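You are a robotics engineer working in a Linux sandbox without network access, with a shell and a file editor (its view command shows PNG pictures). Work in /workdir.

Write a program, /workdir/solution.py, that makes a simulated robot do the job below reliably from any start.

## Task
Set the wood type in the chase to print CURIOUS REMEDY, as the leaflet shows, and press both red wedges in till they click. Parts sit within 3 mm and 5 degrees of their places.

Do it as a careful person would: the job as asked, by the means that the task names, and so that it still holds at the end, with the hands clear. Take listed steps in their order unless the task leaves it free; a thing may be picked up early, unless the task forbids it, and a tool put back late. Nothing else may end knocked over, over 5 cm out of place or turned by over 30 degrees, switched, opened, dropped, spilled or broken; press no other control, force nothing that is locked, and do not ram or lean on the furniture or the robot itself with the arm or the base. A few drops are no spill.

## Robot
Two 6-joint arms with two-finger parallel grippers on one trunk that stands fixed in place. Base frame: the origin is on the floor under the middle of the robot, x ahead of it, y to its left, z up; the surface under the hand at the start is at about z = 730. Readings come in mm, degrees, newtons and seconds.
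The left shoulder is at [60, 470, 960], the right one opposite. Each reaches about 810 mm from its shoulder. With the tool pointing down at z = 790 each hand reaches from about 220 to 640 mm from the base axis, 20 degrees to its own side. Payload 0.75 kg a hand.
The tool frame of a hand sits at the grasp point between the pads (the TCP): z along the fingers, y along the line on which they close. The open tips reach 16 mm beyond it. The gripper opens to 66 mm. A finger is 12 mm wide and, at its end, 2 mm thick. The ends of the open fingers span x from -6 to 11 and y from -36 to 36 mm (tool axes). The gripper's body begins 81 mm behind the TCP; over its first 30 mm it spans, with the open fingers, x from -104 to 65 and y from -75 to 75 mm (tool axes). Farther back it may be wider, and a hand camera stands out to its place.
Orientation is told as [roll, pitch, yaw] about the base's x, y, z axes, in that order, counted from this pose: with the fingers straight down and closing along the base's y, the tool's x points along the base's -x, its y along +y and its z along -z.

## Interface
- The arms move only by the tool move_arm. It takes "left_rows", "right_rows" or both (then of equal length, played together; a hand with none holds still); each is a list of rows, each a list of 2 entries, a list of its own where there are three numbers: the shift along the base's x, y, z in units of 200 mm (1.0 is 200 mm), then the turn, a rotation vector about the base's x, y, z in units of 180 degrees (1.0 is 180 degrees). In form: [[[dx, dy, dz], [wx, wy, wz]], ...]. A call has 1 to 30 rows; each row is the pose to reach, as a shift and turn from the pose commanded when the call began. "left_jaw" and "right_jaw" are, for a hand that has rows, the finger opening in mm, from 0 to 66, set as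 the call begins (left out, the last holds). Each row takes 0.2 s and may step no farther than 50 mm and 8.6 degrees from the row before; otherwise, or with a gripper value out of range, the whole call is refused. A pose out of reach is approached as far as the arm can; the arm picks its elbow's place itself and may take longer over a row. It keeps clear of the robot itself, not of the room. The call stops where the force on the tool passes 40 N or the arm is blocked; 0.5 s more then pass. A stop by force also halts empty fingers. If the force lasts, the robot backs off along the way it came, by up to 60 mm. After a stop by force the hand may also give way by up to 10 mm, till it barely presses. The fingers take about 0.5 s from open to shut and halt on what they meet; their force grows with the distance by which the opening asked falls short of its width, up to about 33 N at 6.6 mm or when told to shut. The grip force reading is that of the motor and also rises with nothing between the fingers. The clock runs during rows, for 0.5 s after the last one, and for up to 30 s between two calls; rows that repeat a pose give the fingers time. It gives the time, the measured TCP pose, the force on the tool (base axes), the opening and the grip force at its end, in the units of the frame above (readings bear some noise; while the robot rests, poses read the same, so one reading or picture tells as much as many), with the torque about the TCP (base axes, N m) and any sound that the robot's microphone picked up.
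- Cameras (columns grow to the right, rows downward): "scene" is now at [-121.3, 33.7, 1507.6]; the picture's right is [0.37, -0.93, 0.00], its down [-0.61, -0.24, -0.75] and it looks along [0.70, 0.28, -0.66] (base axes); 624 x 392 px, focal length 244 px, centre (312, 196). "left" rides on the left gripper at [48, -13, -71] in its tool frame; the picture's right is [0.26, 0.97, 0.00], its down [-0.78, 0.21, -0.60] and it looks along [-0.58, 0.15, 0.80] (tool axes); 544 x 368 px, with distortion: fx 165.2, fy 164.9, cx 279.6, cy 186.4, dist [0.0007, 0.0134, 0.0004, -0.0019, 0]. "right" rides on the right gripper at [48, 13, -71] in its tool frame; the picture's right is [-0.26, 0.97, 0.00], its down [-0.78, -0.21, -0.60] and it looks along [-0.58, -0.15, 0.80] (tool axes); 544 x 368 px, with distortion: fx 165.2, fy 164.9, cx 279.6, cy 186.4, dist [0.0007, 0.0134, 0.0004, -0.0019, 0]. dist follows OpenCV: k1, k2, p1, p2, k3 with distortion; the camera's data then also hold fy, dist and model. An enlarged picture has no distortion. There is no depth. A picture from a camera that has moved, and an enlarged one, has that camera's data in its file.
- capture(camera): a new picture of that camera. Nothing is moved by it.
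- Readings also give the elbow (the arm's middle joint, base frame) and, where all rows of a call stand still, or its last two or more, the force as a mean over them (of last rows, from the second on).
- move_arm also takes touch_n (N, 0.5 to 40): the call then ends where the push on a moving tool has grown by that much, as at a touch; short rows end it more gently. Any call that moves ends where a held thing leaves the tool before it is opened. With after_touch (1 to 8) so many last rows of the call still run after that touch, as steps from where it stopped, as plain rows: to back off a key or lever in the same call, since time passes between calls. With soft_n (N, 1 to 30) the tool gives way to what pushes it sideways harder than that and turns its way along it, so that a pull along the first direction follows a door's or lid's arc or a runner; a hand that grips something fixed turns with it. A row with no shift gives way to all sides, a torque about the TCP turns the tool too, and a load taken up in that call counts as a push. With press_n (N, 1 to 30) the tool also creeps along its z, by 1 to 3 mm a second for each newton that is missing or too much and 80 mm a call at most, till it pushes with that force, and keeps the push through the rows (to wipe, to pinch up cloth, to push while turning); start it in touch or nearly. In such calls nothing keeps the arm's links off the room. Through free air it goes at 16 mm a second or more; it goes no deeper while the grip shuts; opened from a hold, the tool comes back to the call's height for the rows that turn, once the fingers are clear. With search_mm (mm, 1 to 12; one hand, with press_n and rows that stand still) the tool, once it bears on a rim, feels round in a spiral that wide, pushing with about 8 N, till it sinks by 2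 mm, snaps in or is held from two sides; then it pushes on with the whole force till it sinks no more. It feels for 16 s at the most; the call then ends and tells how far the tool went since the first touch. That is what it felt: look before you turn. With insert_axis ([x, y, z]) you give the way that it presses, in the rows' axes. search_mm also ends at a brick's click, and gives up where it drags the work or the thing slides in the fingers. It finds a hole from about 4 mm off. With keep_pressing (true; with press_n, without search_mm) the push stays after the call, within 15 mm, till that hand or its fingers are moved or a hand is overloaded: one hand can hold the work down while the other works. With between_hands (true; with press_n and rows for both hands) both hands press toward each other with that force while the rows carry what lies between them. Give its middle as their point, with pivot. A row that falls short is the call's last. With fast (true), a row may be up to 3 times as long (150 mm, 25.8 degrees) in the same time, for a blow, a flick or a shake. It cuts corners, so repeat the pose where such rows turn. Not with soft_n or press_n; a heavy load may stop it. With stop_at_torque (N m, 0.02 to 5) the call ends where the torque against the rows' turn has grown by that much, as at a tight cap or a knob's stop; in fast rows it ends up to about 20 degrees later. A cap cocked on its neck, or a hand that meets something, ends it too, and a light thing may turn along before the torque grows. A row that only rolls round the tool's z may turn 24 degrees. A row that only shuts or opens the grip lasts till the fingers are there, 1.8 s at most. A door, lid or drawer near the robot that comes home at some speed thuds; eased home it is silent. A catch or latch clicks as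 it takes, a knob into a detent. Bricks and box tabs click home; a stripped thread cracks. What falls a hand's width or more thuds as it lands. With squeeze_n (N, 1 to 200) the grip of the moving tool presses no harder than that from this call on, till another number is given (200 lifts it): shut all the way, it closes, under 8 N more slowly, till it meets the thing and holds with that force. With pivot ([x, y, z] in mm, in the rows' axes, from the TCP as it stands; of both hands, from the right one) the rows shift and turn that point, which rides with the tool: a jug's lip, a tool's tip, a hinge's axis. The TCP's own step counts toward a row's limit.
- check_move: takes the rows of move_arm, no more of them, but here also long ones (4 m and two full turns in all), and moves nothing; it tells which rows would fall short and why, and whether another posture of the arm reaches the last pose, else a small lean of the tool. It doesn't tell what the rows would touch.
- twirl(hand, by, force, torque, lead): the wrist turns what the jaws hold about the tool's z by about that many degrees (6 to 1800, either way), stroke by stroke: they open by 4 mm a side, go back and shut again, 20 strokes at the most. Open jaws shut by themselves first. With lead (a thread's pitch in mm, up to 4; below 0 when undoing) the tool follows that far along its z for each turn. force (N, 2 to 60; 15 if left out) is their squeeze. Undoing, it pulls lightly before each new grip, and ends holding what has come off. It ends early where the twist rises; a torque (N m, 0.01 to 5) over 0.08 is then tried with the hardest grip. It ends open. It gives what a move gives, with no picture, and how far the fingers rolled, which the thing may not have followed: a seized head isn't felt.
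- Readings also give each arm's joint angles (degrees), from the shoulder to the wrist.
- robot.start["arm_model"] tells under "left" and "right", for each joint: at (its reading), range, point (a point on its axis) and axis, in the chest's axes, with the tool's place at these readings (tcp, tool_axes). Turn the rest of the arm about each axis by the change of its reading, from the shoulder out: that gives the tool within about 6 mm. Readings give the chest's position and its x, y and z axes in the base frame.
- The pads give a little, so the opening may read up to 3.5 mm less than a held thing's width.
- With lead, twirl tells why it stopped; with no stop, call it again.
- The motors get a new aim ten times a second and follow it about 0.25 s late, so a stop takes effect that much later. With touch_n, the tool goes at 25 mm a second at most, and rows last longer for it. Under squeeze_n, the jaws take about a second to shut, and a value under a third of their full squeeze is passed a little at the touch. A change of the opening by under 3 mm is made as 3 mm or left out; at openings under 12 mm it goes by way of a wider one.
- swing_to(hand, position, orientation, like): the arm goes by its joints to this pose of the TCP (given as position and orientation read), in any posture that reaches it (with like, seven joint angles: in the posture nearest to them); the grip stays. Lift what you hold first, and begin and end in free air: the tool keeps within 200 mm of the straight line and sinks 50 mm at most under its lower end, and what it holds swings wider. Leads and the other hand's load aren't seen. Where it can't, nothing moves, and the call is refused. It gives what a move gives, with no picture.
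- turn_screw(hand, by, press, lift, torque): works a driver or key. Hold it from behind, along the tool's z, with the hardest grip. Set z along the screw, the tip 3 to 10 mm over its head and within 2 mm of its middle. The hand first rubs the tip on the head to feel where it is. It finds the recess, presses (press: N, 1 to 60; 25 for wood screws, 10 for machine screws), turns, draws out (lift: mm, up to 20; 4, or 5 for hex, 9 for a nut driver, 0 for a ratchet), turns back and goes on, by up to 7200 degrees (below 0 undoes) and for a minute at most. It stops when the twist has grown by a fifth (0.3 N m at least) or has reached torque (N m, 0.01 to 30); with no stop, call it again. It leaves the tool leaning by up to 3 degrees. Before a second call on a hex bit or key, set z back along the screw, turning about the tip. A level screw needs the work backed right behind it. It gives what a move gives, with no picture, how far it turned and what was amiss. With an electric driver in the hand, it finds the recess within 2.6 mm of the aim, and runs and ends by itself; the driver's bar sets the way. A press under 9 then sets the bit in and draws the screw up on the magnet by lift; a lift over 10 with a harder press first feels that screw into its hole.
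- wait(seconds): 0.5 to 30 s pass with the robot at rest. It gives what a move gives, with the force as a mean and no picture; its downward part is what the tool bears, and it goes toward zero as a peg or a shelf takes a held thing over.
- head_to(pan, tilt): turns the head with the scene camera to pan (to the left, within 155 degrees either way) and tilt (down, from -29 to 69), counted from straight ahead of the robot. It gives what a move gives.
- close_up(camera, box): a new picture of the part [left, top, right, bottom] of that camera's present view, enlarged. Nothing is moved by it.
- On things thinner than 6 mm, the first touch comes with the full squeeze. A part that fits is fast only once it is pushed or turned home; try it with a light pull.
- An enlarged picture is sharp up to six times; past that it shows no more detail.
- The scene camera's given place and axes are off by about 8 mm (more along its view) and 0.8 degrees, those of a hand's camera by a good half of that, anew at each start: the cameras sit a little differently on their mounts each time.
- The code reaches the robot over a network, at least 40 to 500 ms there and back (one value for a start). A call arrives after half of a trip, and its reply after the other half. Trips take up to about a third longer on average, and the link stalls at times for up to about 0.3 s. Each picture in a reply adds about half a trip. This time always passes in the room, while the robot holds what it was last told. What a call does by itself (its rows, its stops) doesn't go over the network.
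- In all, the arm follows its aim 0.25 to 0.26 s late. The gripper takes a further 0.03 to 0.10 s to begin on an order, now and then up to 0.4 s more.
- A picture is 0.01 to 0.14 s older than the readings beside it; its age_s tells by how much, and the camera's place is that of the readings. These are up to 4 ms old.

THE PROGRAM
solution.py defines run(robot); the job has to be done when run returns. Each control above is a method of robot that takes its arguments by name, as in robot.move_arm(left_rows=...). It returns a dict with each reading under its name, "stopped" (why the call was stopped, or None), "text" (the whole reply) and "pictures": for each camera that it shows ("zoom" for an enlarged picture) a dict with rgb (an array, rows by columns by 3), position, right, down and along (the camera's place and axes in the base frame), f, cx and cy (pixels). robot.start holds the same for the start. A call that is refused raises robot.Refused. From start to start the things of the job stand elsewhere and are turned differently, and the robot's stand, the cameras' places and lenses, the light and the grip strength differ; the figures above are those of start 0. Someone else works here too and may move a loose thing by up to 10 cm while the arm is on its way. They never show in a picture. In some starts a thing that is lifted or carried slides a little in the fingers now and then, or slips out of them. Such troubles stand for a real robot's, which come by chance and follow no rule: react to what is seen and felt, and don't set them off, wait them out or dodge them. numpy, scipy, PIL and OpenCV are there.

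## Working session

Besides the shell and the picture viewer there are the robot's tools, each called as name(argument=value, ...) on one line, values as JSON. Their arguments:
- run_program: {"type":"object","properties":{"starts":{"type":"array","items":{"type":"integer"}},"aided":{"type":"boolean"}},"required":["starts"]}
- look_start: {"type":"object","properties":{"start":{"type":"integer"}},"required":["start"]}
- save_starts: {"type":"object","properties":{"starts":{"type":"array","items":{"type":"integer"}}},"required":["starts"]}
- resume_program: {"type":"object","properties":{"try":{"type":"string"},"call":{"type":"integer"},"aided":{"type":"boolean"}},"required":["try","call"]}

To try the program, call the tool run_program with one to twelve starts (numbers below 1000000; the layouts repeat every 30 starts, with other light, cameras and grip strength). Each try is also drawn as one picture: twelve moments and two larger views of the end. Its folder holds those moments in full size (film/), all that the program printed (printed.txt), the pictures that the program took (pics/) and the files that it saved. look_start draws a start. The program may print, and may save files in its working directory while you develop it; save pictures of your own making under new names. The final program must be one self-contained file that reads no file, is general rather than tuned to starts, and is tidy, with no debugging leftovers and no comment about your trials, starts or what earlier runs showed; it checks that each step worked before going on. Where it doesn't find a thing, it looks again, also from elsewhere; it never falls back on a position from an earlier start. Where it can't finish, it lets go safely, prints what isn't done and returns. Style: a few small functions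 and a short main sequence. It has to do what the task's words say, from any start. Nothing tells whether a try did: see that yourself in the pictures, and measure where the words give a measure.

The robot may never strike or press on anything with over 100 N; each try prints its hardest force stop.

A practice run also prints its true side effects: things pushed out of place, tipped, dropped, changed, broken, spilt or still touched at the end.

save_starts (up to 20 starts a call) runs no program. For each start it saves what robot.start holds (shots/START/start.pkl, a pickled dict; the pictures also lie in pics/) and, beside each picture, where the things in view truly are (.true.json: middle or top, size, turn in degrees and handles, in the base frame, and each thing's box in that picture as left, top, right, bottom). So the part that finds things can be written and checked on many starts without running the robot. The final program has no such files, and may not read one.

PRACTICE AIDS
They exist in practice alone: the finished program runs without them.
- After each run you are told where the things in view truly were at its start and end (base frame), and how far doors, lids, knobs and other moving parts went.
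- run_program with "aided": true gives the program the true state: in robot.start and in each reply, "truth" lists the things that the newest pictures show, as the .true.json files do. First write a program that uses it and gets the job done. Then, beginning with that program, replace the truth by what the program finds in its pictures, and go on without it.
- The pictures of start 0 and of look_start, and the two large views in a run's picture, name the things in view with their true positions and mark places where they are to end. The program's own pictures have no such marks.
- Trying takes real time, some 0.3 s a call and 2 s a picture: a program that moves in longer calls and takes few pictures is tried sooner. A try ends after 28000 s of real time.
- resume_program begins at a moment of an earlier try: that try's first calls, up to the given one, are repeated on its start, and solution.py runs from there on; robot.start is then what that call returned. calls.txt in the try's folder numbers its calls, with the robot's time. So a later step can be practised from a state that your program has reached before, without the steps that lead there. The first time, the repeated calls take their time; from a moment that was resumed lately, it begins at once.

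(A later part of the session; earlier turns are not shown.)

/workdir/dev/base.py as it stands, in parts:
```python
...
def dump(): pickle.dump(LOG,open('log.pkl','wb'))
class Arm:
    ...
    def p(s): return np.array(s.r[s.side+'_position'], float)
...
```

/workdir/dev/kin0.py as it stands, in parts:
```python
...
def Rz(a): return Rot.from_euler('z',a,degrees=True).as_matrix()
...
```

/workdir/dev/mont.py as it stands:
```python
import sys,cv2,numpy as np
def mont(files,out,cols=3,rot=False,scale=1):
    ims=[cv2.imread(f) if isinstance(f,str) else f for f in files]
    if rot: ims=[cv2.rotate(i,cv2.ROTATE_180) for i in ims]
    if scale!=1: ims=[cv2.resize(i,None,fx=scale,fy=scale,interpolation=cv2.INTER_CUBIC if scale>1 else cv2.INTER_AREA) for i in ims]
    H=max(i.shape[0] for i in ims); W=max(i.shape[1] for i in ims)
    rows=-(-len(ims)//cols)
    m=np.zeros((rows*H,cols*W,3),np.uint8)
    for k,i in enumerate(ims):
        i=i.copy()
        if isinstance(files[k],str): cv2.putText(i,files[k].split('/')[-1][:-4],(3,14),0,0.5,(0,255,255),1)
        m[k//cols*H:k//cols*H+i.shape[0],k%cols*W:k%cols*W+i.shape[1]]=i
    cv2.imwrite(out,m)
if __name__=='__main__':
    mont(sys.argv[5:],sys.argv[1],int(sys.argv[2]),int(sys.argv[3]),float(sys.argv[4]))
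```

View /tmp/m.png

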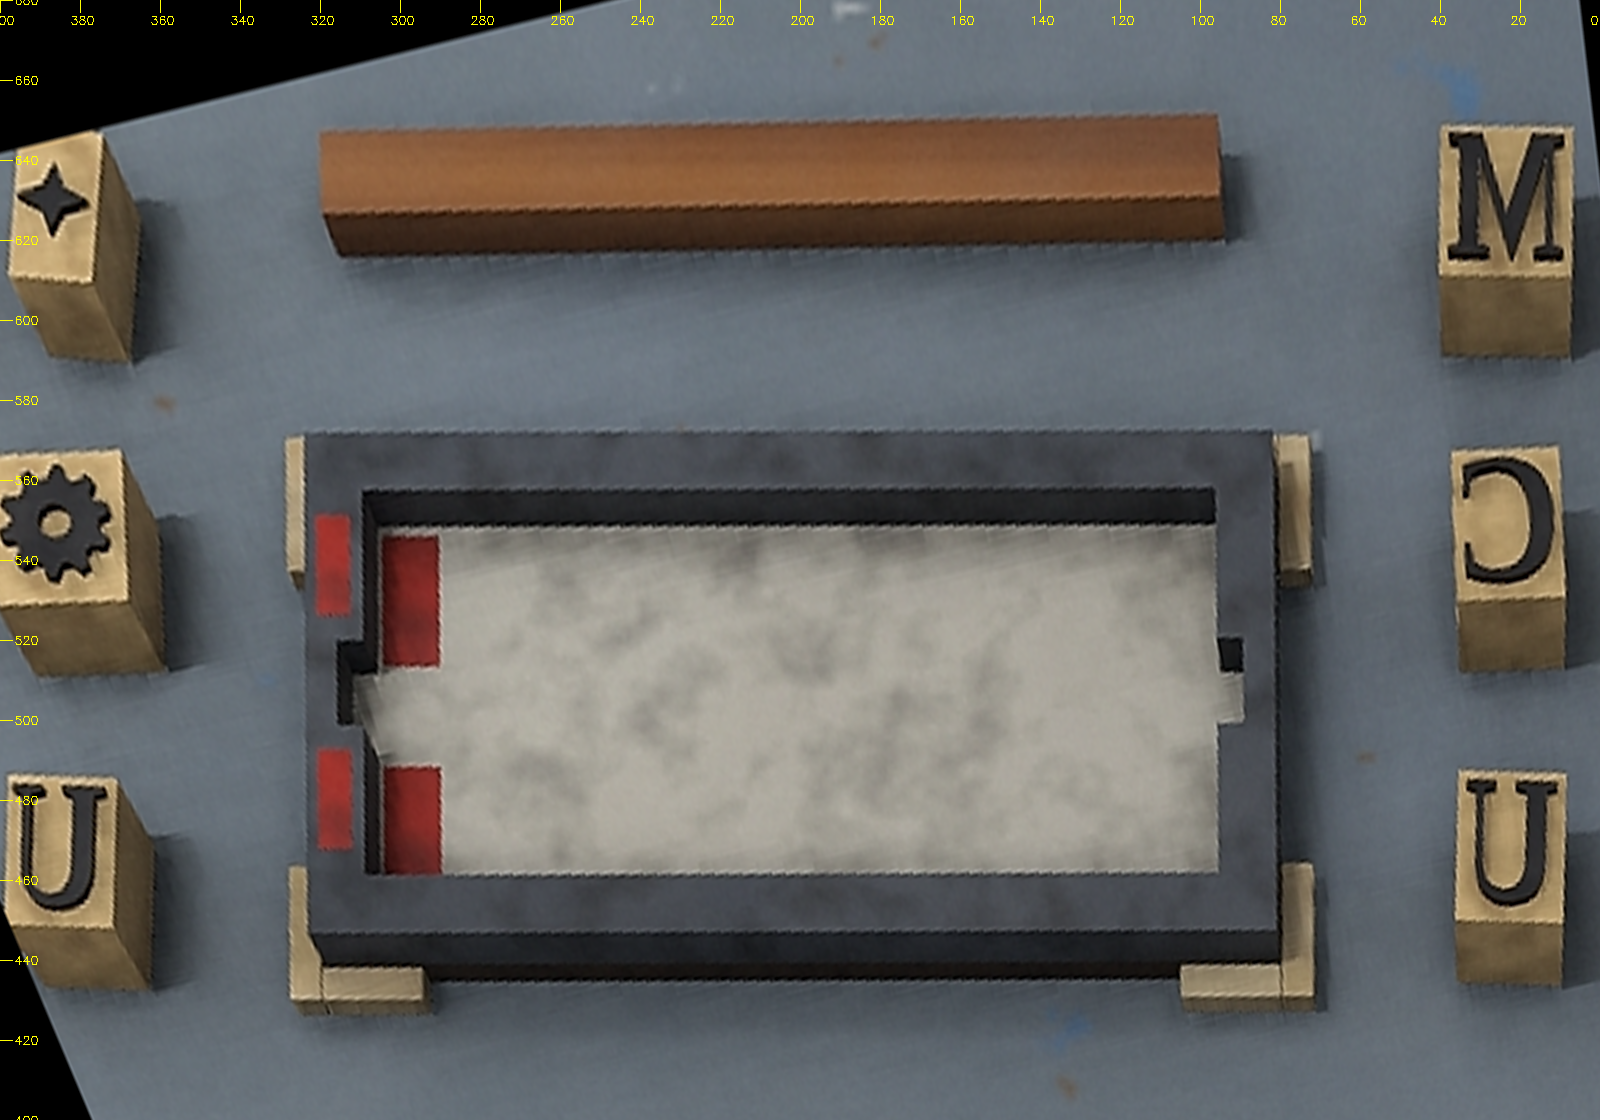

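```bash
cd /workdir; cat > dev/vis0.py <<'EOF'
import numpy as np, cv2
from scipy.spatial import ConvexHull
from scipy.spatial.transform import Rotation as Rot
from scipy.ndimage import gaussian_filter1d
COL = dict(mat=(108,118,132), iron=(72,72,80), stone=(170,162,150), red=(150,45,42), wood=(205,165,110), ink=(48,46,50), bar=(150,92,52), table=(165,168,168), finger=(35,35,35))
def pose(p=(0,0,0), R=np.eye(3)):
    T=np.eye(4); T[:3,:3]=R; T[:3,3]=p; return T
def rotv(w): return Rot.from_rotvec(w).as_matrix()
def app(T,P): return P@T[:3,:3].T+T[:3,3]
inv=np.linalg.inv
def box(x0,x1,y0,y1,z0,z1): return np.array([(x,y,z) for x in (x0,x1) for y in (y0,y1) for z in (z0,z1)],float)
class Shape:
    def __init__(s, solids, glyph=(), relief=(0,0), step=2.0, counts=None):
        s.planes=[];s.col=[];P=[];T=[];s.counts=[];s.kind=[]
        it=iter(counts) if counts else None
        for V,mat,edges in solids:
            if len(V)==8 and counts is not None: eq=np.zeros((6,4)); pairs=[(i,j) for i in range(8) for j in range(i) if bin(i^j).count('1')==1]
            else:
                eq=np.unique(np.round(ConvexHull(V).equations,6)+0.0,axis=0)
                on=np.abs(V@eq[:,:3].T+eq[:,3])<1e-2
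                pairs=[(i,j) for i in range(len(V)) for j in range(i) if (on[i]&on[j]).sum()>=2]
            s.planes.append(eq); s.col.append(COL[mat]); s.kind.append(mat)
            for i,j in pairs if edges else ():
                d=V[j]-V[i]; L=np.linalg.norm(d); n=next(it) if it else int(L/(step*max(1,(L/40)**.5))); s.counts.append(n)
                if n<2: continue
                P.append(V[i]+d*((np.arange(n)+.5)/n)[:,None]); T.append(np.tile(d/L,(n,1)))
        nb=sum(len(p) for p in P)
        for loop in glyph:
            for a,b in zip(loop,np.roll(loop,-1,0)):
                d=b-a; L=np.linalg.norm(d); n=int(L/1.5+.3)
                if n<1: continue
                P.append(np.c_[a+d*((np.arange(n)+.5)/n)[:,None],np.full(n,relief[0])]); T.append(np.tile(np.r_[d/L,0],(n,1)))
        s.P=np.vstack(P) if P else np.zeros((0,3)); s.T=np.vstack(T) if T else np.zeros((0,3))
        s.ink=np.arange(len(s.P))>=nb; s.relief=relief[1]-relief[0]
class Thing:
    def __init__(s,name,shape,T): s.name,s.shape,s.T=name,shape,T
class View:
    def __init__(s,pic):
        rgb=pic['rgb']; s.f=pic['f']; s.c=np.array([pic['cx'],pic['cy']])
        if 'dist' in pic:
            K=np.array([[pic['f'],0,pic['cx']],[0,pic['fy'],pic['cy']],[0,0,1]]); K2=K.copy(); K2[1,1]=s.f
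            rgb=cv2.undistort(rgb,K,np.array(pic['dist']),None,K2)
        s.rgb=rgb; s.img=rgb.astype('f4')
        s.T=pose(pic['position'],Rot.from_matrix(np.array([pic['right'],pic['down'],pic['along']]).T).as_matrix())
        s.T0=s.T.copy()
    def project(s,P):
        C=(P-s.T[:3,3])@s.T[:3,:3]
        return s.c+s.f*C[...,:2]/np.maximum(C[...,2:],1e-3)
    def rays(s,uv):
        d=np.c_[(uv-s.c)/s.f,np.ones(len(uv))]@s.T[:3,:3].T
        return d/np.linalg.norm(d,axis=1)[:,None]
def cast(things,o,D):
    best=np.full(len(D),1e5); col=np.tile(np.array(COL['table'],float),(len(D),1)); hid=np.zeros(len(D),bool)
    for th in things:
        ol=(o-th.T[:3,3])@th.T[:3,:3]; Dl=D@th.T[:3,:3]
        for eq,c,k in zip(th.shape.planes,th.shape.col,th.shape.kind):
            den=Dl@eq[:,:3].T; t=-(eq[:,:3]@ol+eq[:,3])/np.where(np.abs(den)<1e-9,1e-9,den)
            ent=np.where(den<0,t,-1e5); face=ent.argmax(1); t0=ent.max(1)
            hit=(t0<np.where(den>=0,t,1e5).min(1))&(t0>0)&(t0<best)
            up=(eq[:,:3]@th.T[2,:3])[face[hit]]
            best[hit]=t0[hit]; col[hit]=np.outer(.55+.45*np.clip(up,-.3,1),c); hid[hit]=k=='finger'
    return best,col,hid
def samples(view,things):
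    o=view.T[:3,3]; P=[];T=[];own=[];ink=[];idx=[];lift=[]
    for k,th in enumerate(things):
        sh=th.shape; p=sh.P.copy(); ol=(o-th.T[:3,3])@th.T[:3,:3]
        out=np.c_[sh.T[:,1],-sh.T[:,0]]
        up=sh.ink&(((ol-p)[:,:2]*out).sum(1)<0); p[up,2]+=sh.relief
        P.append(app(th.T,p)); T.append(sh.T@th.T[:3,:3].T); own.append(np.full(len(p),k)); ink.append(sh.ink); idx.append(np.arange(len(p))); lift.append(up)
    P,T,own,ink,idx,lift=[np.concatenate(a) for a in (P,T,own,ink,idx,lift)]
    uv=view.project(P); t=view.project(P+.1*T)-uv; ln=np.linalg.norm(t,axis=1); t/=ln[:,None]+1e-9
    H,W=view.img.shape[:2]
    ok=(uv>4).all(1)&(uv<[W-5,H-5]).all(1)&((P-o)@view.T[:3,2]>20)
    P,own,ink,uv,t,idx,lift=[a[ok] for a in (P,own,ink,uv,t,idx,lift)]
    n=np.c_[-t[:,1],t[:,0]]
    dist,col,hid=cast(things,o,view.rays(np.vstack([uv,uv-1.5*n,uv+1.5*n])))
    N=len(P); a,b=col[N:2*N],col[2*N:]
    a[ink]=COL['ink']
    ok=(dist[:N]>np.linalg.norm(P-o,axis=1)-.5)&~hid.reshape(3,N).any(0)&(np.linalg.norm(np.log(b/a),axis=1)>.3)
    return dict(P=P[ok],own=own[ok],uv=uv[ok],n=n[ok],a=a[ok],b=b[ok],idx=idx[ok],ink=ink[ok],lift=lift[ok])
def search(view,S,reach):
    s=np.arange(-reach-3,reach+3.01,.5); n=S['n']; t=np.c_[-n[:,1],n[:,0]]
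    prof=0
    for k in (-1,0,1):
        xy=((S['uv']+k*t)[:,None]+s[None,:,None]*n[:,None]).astype('f4')
        prof=prof+cv2.remap(view.img,xy[...,0],xy[...,1],cv2.INTER_LINEAR,borderMode=cv2.BORDER_REPLICATE)/3
    d=S['b']-S['a']; d/=np.linalg.norm(d,axis=1)[:,None]
    g=gaussian_filter1d((prof*d[:,None]).sum(2),1.6,axis=1,order=1)[:,4:-4]
    lg=np.log(prof+8); step=lg[:,8:]-lg[:,:-8]; want=np.log((S['b']+8)/(S['a']+8)); size=np.linalg.norm(want,axis=1)[:,None]
    along=(step*want[:,None]).sum(2)/size
    good=(along>.25*size)&(along>.75*np.linalg.norm(step,axis=2))
    peak=good[:,1:-1]&(g[:,1:-1]>g[:,:-2])&(g[:,1:-1]>=g[:,2:])&(g[:,1:-1]>0)
    off=s[5:-5]
    score=np.where(peak,np.minimum(along[:,1:-1]/size,1)*np.exp(-.5*(off/reach)**2),0)
    k=score.argmax(1); i=np.arange(len(k)); l,m,r=g[i,k],g[i,k+1],g[i,k+2]
    o=off[k]+.25*(l-r)/np.minimum(l-2*m+r,-1e-6)
    found=score[i,k]>0
    return S['uv']+np.where(found,o,0)[:,None]*n, found
def moved(T,x): return pose(T[:3,3]+x[:3],rotv(x[3:]/100)@T[:3,:3])
def jac(view,P,n,centre):
    R=view.T[:3,:3]; C=(P-view.T[:3,3])@R
    g=(np.c_[n,-(n*C[:,:2]).sum(1)/C[:,2]]*view.f/C[:,2:])@R.T
    return np.c_[g,np.cross(P-centre,g)/100]
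def fit_camera(view,things,reaches=(14,10,6,4,3,2,2),prior=1e-3):
    for reach in reaches:
        S=samples(view,things); tgt,ok=search(view,S,reach)
        for it in range(5):
            r=((tgt-view.project(S['P']))*S['n']).sum(1)
            w=ok/(1+(r/max(.4,reach*.3/(1+it*.4)))**2)
            J=-jac(view,S['P'],S['n'],view.T[:3,3])
            view.T=moved(view.T,np.linalg.solve(J.T@(J*w[:,None])+prior*np.eye(6),J.T@(w*r)))
    r=((tgt-view.project(S['P']))*S['n']).sum(1)
    return S,tgt,ok,r
def draw(view,things,scale=2,reach=2):
    S=samples(view,things); tgt,ok=search(view,S,reach)
    im=cv2.resize(view.rgb[:,:,::-1],None,fx=scale,fy=scale,interpolation=cv2.INTER_CUBIC)
    r=np.linalg.norm(tgt-S['uv'],axis=1)
    for u,o,e in zip(S['uv'],ok,r):
        cv2.circle(im,tuple(np.round(((u+.5)*scale-.5)*16).astype(int)),14,(0,255,0) if o and e<.7 else (0,255,255) if o else (0,0,255),-1,cv2.LINE_AA,4)
    return im
PAR=dict(a=105,b=47,wall=14,floor=4,top=14,nw=10.5,nd=6,fy0=90,fy1=104,fx0=12,fx1=45,ty0=108,ty1=116,tx0=16,tx1=41,H=21.5,L=18,dw=0,barw=10,barl=110,barh=12,rel=1.8,wl=16,ww=8,wh=20,wt=8,wb=4,mx0=-100,mx1=170,my0=-380,my1=380)
def chase_shape(p,counts=None):
    a,b,w,f,t=p['a'],p['b'],p['wall'],p['floor'],p['top']
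    so=[(box(-b-w+.01,b+w-.01,-a-w+.01,a+w-.01,f-1,f),'stone',False),(box(-b-w,b+w,-a-w,a+w,0,f-.1),'iron',False)]
    def bx(*v): v=np.sort(np.reshape(v,(3,2)),1).ravel(); return box(*v)
    for s in (-1,1):
        so.append((bx(s*b,s*(b+w),-a-w,a+w,f,t),'iron',True))
        so.append((bx(-p['nw'],p['nw'],s*(a+p['nd']),s*(a+w),f,t),'iron',True))
        for u in (-1,1): so.append((bx(u*p['nw'],u*b,s*a,s*(a+w),f,t),'iron',True))
        so.append((bx(s*p['fx0'],s*p['fx1'],p['fy0'],p['fy1'],f,f+.05),'red',True))
        so.append((bx(s*p['tx0'],s*p['tx1'],p['ty0'],p['ty1'],t,t+.05),'red',True))
    return so
def block_solids(p,w): return [(box(-p['L'],p['L'],-w/2-p['dw'],w/2+p['dw'],0,p['H']),'wood',True)]
def bar_solids(p): return [(box(-p['barw'],p['barw'],-p['barl'],p['barl'],0,p['barh']),'bar',True)]
def wedge_solids(p): return [(np.array([(x*p['wl'],y*a,z) for x in (-1,1) for y in (-1,1) for a,z in ((p['wb'],0),(p['ww'],p['wt']),(p['ww'],p['wh']))],float),'red',True)]
def mat_solids(p): return [(box(p['mx0'],p['mx1'],p['my0'],p['my1'],-6,0),'mat',False)]
EOF
cat > dev/scene0.py <<'EOF'
import json,pickle
from vis0 import *
from kin0 import *
W=dict(star=20,c=26,u=26,r=26,i=14,o=26,s=26,e=24,m=32,d=26,y=26,cog=32)
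def world(p=PAR,glyphs={}):
    th=[Thing('mat',Shape(mat_solids(p)),pose((500,195,741))),Thing('chase',Shape(chase_shape(p)),pose((500,191,741)))]
    for t in json.load(open('/workdir/shots/0/pics/000_scene.true.json'))['things']:
        n=t['name'].replace('letter ','').replace(' block','').replace(' type','')
        T=pose(t['centre'][:2]+[741],Rz(t['yaw']+90))
        th.append(Thing('bar',Shape(bar_solids(p)),T) if n=='spacing bar' else Thing(n,Shape(block_solids(p,W[n]),glyphs.get(n,()),(p['H'],p['H']+p['rel'])),T))
    th+=[Thing('wedge',Shape(wedge_solids(p)),pose((606,y,741))) for y in (497,-117)]
    return th
EOF
python3 - <<'EOF'
import sys; sys.path.insert(0,'/workdir/dev')
from scene0 import *
from mont import mont
import time
np.set_printoptions(precision=2,suppress=True,linewidth=160)
LOG=pickle.load(open('runs/006_start0/log.pkl','rb'))
th=world()
ims=[]
for i in (6,46,47,40,58,78):
    pic=list(LOG[i][2]['pictures'].values())[0]; v=View(pic); t=time.time()
    S,tgt,ok,r=fit_camera(v,th,(30,25,20,14,10,6,4,3,2,2))
    print(i,time.time()-t,len(r),ok.mean(),np.median(np.abs(r[ok])),v.T[:3,3]-v.T0[:3,3],Rot.from_matrix(v.T[:3,:3]@v.T0[:3,:3].T).as_rotvec(degrees=True))
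    ims.append(draw(v,th,1.2))
mont(ims,'/tmp/m.png',2)
EOF
```

```text
6 0.6651790142059326 1825 0.7989041095890411 0.5699207614467516 [19.47 -2.31  1.76] [-0.11  1.43 -0.37]
46 0.9394810199737549 2460 0.656910569105691 0.507346912589981 [-4.34 -1.18  3.01] [-4.69 -1.18  3.12]
47 0.5301365852355957 1350 0.6377777777777778 0.35313179147607043 [-3.71  0.51  2.81] [-5.02 -1.38  2.31]
40 0.7573013305664062 1829 0.6724986331328595 0.5391333011267225 [10.18 -2.15  1.62] [-3.04  0.18  4.31]
58 0.6045880317687988 1487 0.691324815063887 0.5613946312099698 [ 1.81 11.07 -3.62] [-4.61 -0.21  3.01]
78 0.27958250045776367 613 0.6508972267536705 0.21522483574978837 [ 4.77 -5.24 -5.59] [-0.66  0.69  0.02]
```

View /tmp/m.png

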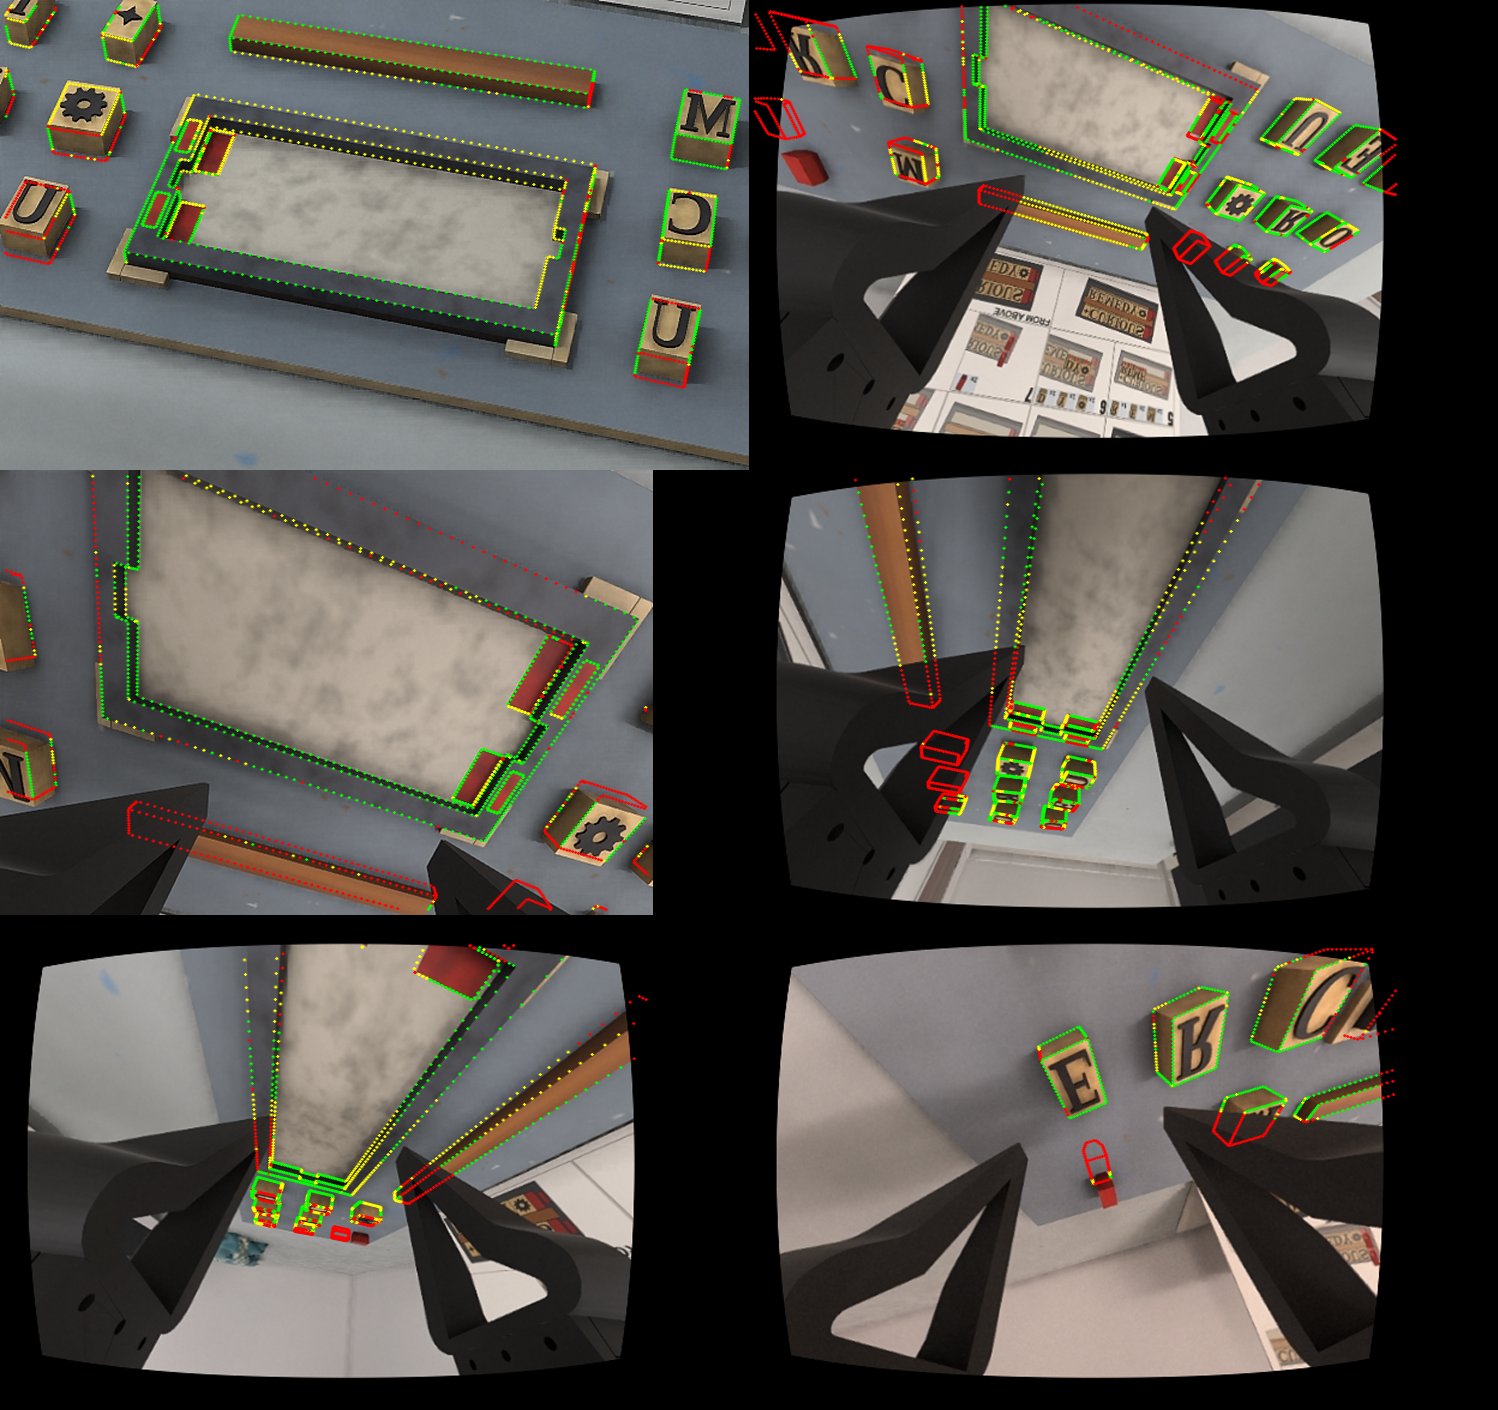

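```bash
cd /workdir; cat > dev/bundle.py <<'EOF'
import sys; sys.path.insert(0,'/workdir/dev')
from scene0 import *
from mont import mont
np.set_printoptions(precision=2,suppress=True,linewidth=160)
LOG=pickle.load(open('/workdir/runs/006_start0/log.pkl','rb'))
p=dict(PAR); th=world(p)
th[1].T=pose((495,195,741))
groups=[]
for i,(n,kw,r) in enumerate(LOG):
    if n=='capture': groups.append([(i,View(r['pictures'][kw['camera']]))])
    if n=='close_up': groups[-1].append((i,View(r['pictures']['zoom'])))
groups[0]=groups[0][1:]
def setT(g,T):
    for i,v in g: v.T=T.copy()
for g in groups:
    v=g[0][1]
    fit_camera(v,th,(30,25,20,14,10,6,4,3,2)); setT(g,v.T)
# wedges from the scene views
v=groups[0][0][1]; im=v.img
m=((im[...,0]>1.9*im[...,1])&(im[...,0]>90)&(im[...,2]>.7*im[...,1])).astype('u1')
n,lab,st,cen=cv2.connectedComponentsWithStats(m)
for k in range(1,n):
    if st[k,4]>30:
        d=v.rays(cen[k][None])[0]; P=v.T[:3,3]+d*(756-v.T[2,3])/d[2]; print('red',P,st[k,4])
        for t in th[-2:]:
            if abs(P[1]-t.T[1,3])<30 and abs(P[0]-t.T[0,3])<90: t.T[:2,3]=P[:2]
names='a b wall floor top nw nd fy0 fy1 fx0 fx1 ty0 ty1 tx0 tx1 H L dw barw barl barh wl ww wh wt wb'.split()
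def shapes(p):
    out=[]
    for t in th:
        so=chase_shape(p) if t.name=='chase' else bar_solids(p) if t.name=='bar' else wedge_solids(p) if t.name=='wedge' else mat_solids(p) if t.name=='mat' else block_solids(p,W[t.name])
        out.append(so)
    return out
T0=[t.T.copy() for t in th]
dc=np.zeros(4)
for outer,reach in enumerate((6,5,4,3,3,2,2,2)):
    for t,so in zip(th,shapes(p)): t.shape=Shape(so)
    dP=[]
    for nme in names:
        q=dict(p); q[nme]+=.01
        dP.append([(Shape(so,counts=t.shape.counts or None).P-t.shape.P)/.01 for t,so in zip(th,shapes(q))]) if False else None
        row=[]
        for t,so,so0 in zip(th,shapes(q),shapes(p)):
            if all(np.array_equal(a[0],b[0]) for a,b in zip(so,so0)) or not t.shape.counts: row.append(np.zeros_like(t.shape.P))
            else: row.append((Shape(so,counts=t.shape.counts).P-Shape(so0,counts=t.shape.counts).P)/.01)
        dP.append(row)
    nc=len(groups)*6; no=len(th)*3; NP=nc+no+len(names)+4
    A=np.zeros((NP,NP)); b=np.zeros(NP); allr=[]
    for gi,g in enumerate(groups):
        for i,v in g:
            S=samples(v,th)
            if len(S['P'])<5: continue
            tgt,ok=search(v,S,reach); r=((tgt-S['uv'])*S['n']).sum(1)
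            w=ok/(1+(r/(reach*.25))**2)*(.15 if LOG[i][0]=='capture' else 1)
            J=np.zeros((len(r),NP)); Jc=jac(v,S['P'],S['n'],v.T[:3,3]); J[:,gi*6:gi*6+6]=-Jc
            for k,t in enumerate(th):
                m=S['own']==k
                if not m.any(): continue
                Jo=jac(v,S['P'][m],S['n'][m],t.T[:3,3]); J[m,nc+3*k:nc+3*k+3]=Jo[:,[0,1,5]]
                for j in range(len(names)): J[m,nc+no+j]=(Jo[:,:3]*(dP[j][k][S['idx'][m]]@t.T[:3,:3].T)).sum(1)
            if LOG[i][1]['camera']!='scene':
                z=LOG[i][0]=='close_up'; J[:,NP-4+2*z:NP-2+2*z]=S['n']
            A+=J.T@(J*w[:,None]); b+=J.T@(w*r); allr.append(r[ok])
    for k,t in enumerate(th):
        s=nc+3*k; wgt=[.01,.01,.01] if t.name in('chase','wedge','mat') else [30,30,1]
        e=np.r_[T0[k][:2,3]-t.T[:2,3],100*Rot.from_matrix(T0[k][:3,:3]@t.T[:3,:3].T).as_rotvec()[2]]
        A[s:s+3,s:s+3]+=np.diag(wgt); b[s:s+3]+=wgt*e
    x=np.linalg.solve(A+1e-2*np.eye(NP),b)
    for gi,g in enumerate(groups): setT(g,moved(g[0][1].T,x[gi*6:gi*6+6]))
    for k,t in enumerate(th): a=x[nc+3*k:nc+3*k+3]; t.T=moved(t.T,np.array([a[0],a[1],0,0,0,a[2]]))
    for j,nme in enumerate(names): p[nme]+=x[nc+no+j]
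    dc+=x[-4:]
    for g in groups:
        for i,v in g:
            if LOG[i][1]['camera']!='scene': z=LOG[i][0]=='close_up'; v.c=v.c+x[NP-4+2*z:NP-2+2*z]
    print(outer,np.median(np.abs(np.concatenate(allr))),dc)
print({k:round(float(p[k]),2) for k in names})
for t in th: print(t.name,t.T[:3,3],round(np.degrees(np.arctan2(t.T[1,0],t.T[0,0])),2),end='; ')
for t,so in zip(th,shapes(p)): t.shape=Shape(so)
pickle.dump((p,th,{i:(v.T,v.c) for g in groups for i,v in g}),open('/workdir/dev/bundle.pkl','wb'))
V={i:v for g in groups for i,v in g}
mont([draw(V[i],th,1.2) for i in (6,47,38,56,81,80)],'/tmp/m.png',2)
EOF
time python3 dev/bundle.py
```

```text
red [809.24 388.73 756.  ] 36
red [765.81 382.2  756.  ] 33
red [789.21 175.42 756.  ] 36
red [739.03 169.49 756.  ] 34
red [616.47 498.64 756.  ] 107
red [ 656.5  -115.25  756.  ] 134
red [524.81 301.33 756.  ] 38
red [513.76 281.11 756.  ] 59
red [466.66 301.19 756.  ] 42
red [462.99 281.03 756.  ] 54
0 0.6269978644757116 [-0.33 -0.3  -0.4  -0.49]
1 0.34294379778894457 [-0.33 -0.51 -0.28 -0.92]
2 0.19404804079140786 [-0.28 -0.57 -0.18 -1.03]
3 0.15723206631869044 [-0.32 -0.49 -0.27 -0.83]
4 0.14150223145575713 [-0.36 -0.45 -0.35 -0.72]
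5 0.13262733645555694 [-0.38 -0.42 -0.36 -0.66]
6 0.12761952107936692 [-0.38 -0.42 -0.37 -0.65]
7 0.12622773300940568 [-0.38 -0.42 -0.37 -0.65]
{'a': 103.82, 'b': 46.72, 'wall': 14.08, 'floor': 5.91, 'top': 15.84, 'nw': 10.35, 'nd': 6.39, 'fy0': 88.63, 'fy1': 103.06, 'fx0': 12.36, 'fx1': 44.39, 'ty0': 106.82, 'ty1': 114.94, 'tx0': 16.33, 'tx1': 40.46, 'H': 21.14, 'L': 18.04, 'dw': 0.06, 'barw': 9.99, 'barl': 109.89, 'barh': 11.42, 'wl': 17.63, 'ww': 8.0, 'wh': 20.71, 'wt': 7.75, 'wb': 4.7}
mat [500. 195. 741.] 0.0; chase [494.94 189.98 741.  ] -0.0; bar [625.27 194.98 741.  ] 1.0; star [605.91 364.97 741.  ] 175.17; c [527.94  15.02 741.  ] 2.15; u [450.02  14.99 741.  ] -1.79; r [527.97 -50.97 741.  ] 7.3; i [605.95 430.98 741.  ] -3.86; o [528.02 496.99 741.  ] -7.11; u [449.98 365.01 741.  ] -2.08; s [450.02 -51.02 741.  ] -172.69; r [527.99 431.   741.  ] 6.03; e [450.01 431.02 741.  ] 175.26; m [605.9  15.  741. ] -0.97; e [ 527.98 -116.99  741.  ] 7.34; d [450.03 497.03 741.  ] -174.16; y [ 450.04 -117.01  741.  ] 1.58; cog [527.97 365.   741.  ] 2.2; wedge [611.99 494.99 741.  ] 0.01; wedge [ 651.93 -114.94  741.  ] 0.03; 
real	0m37.430s
user	0m56.615s
sys	0m0.581s
```

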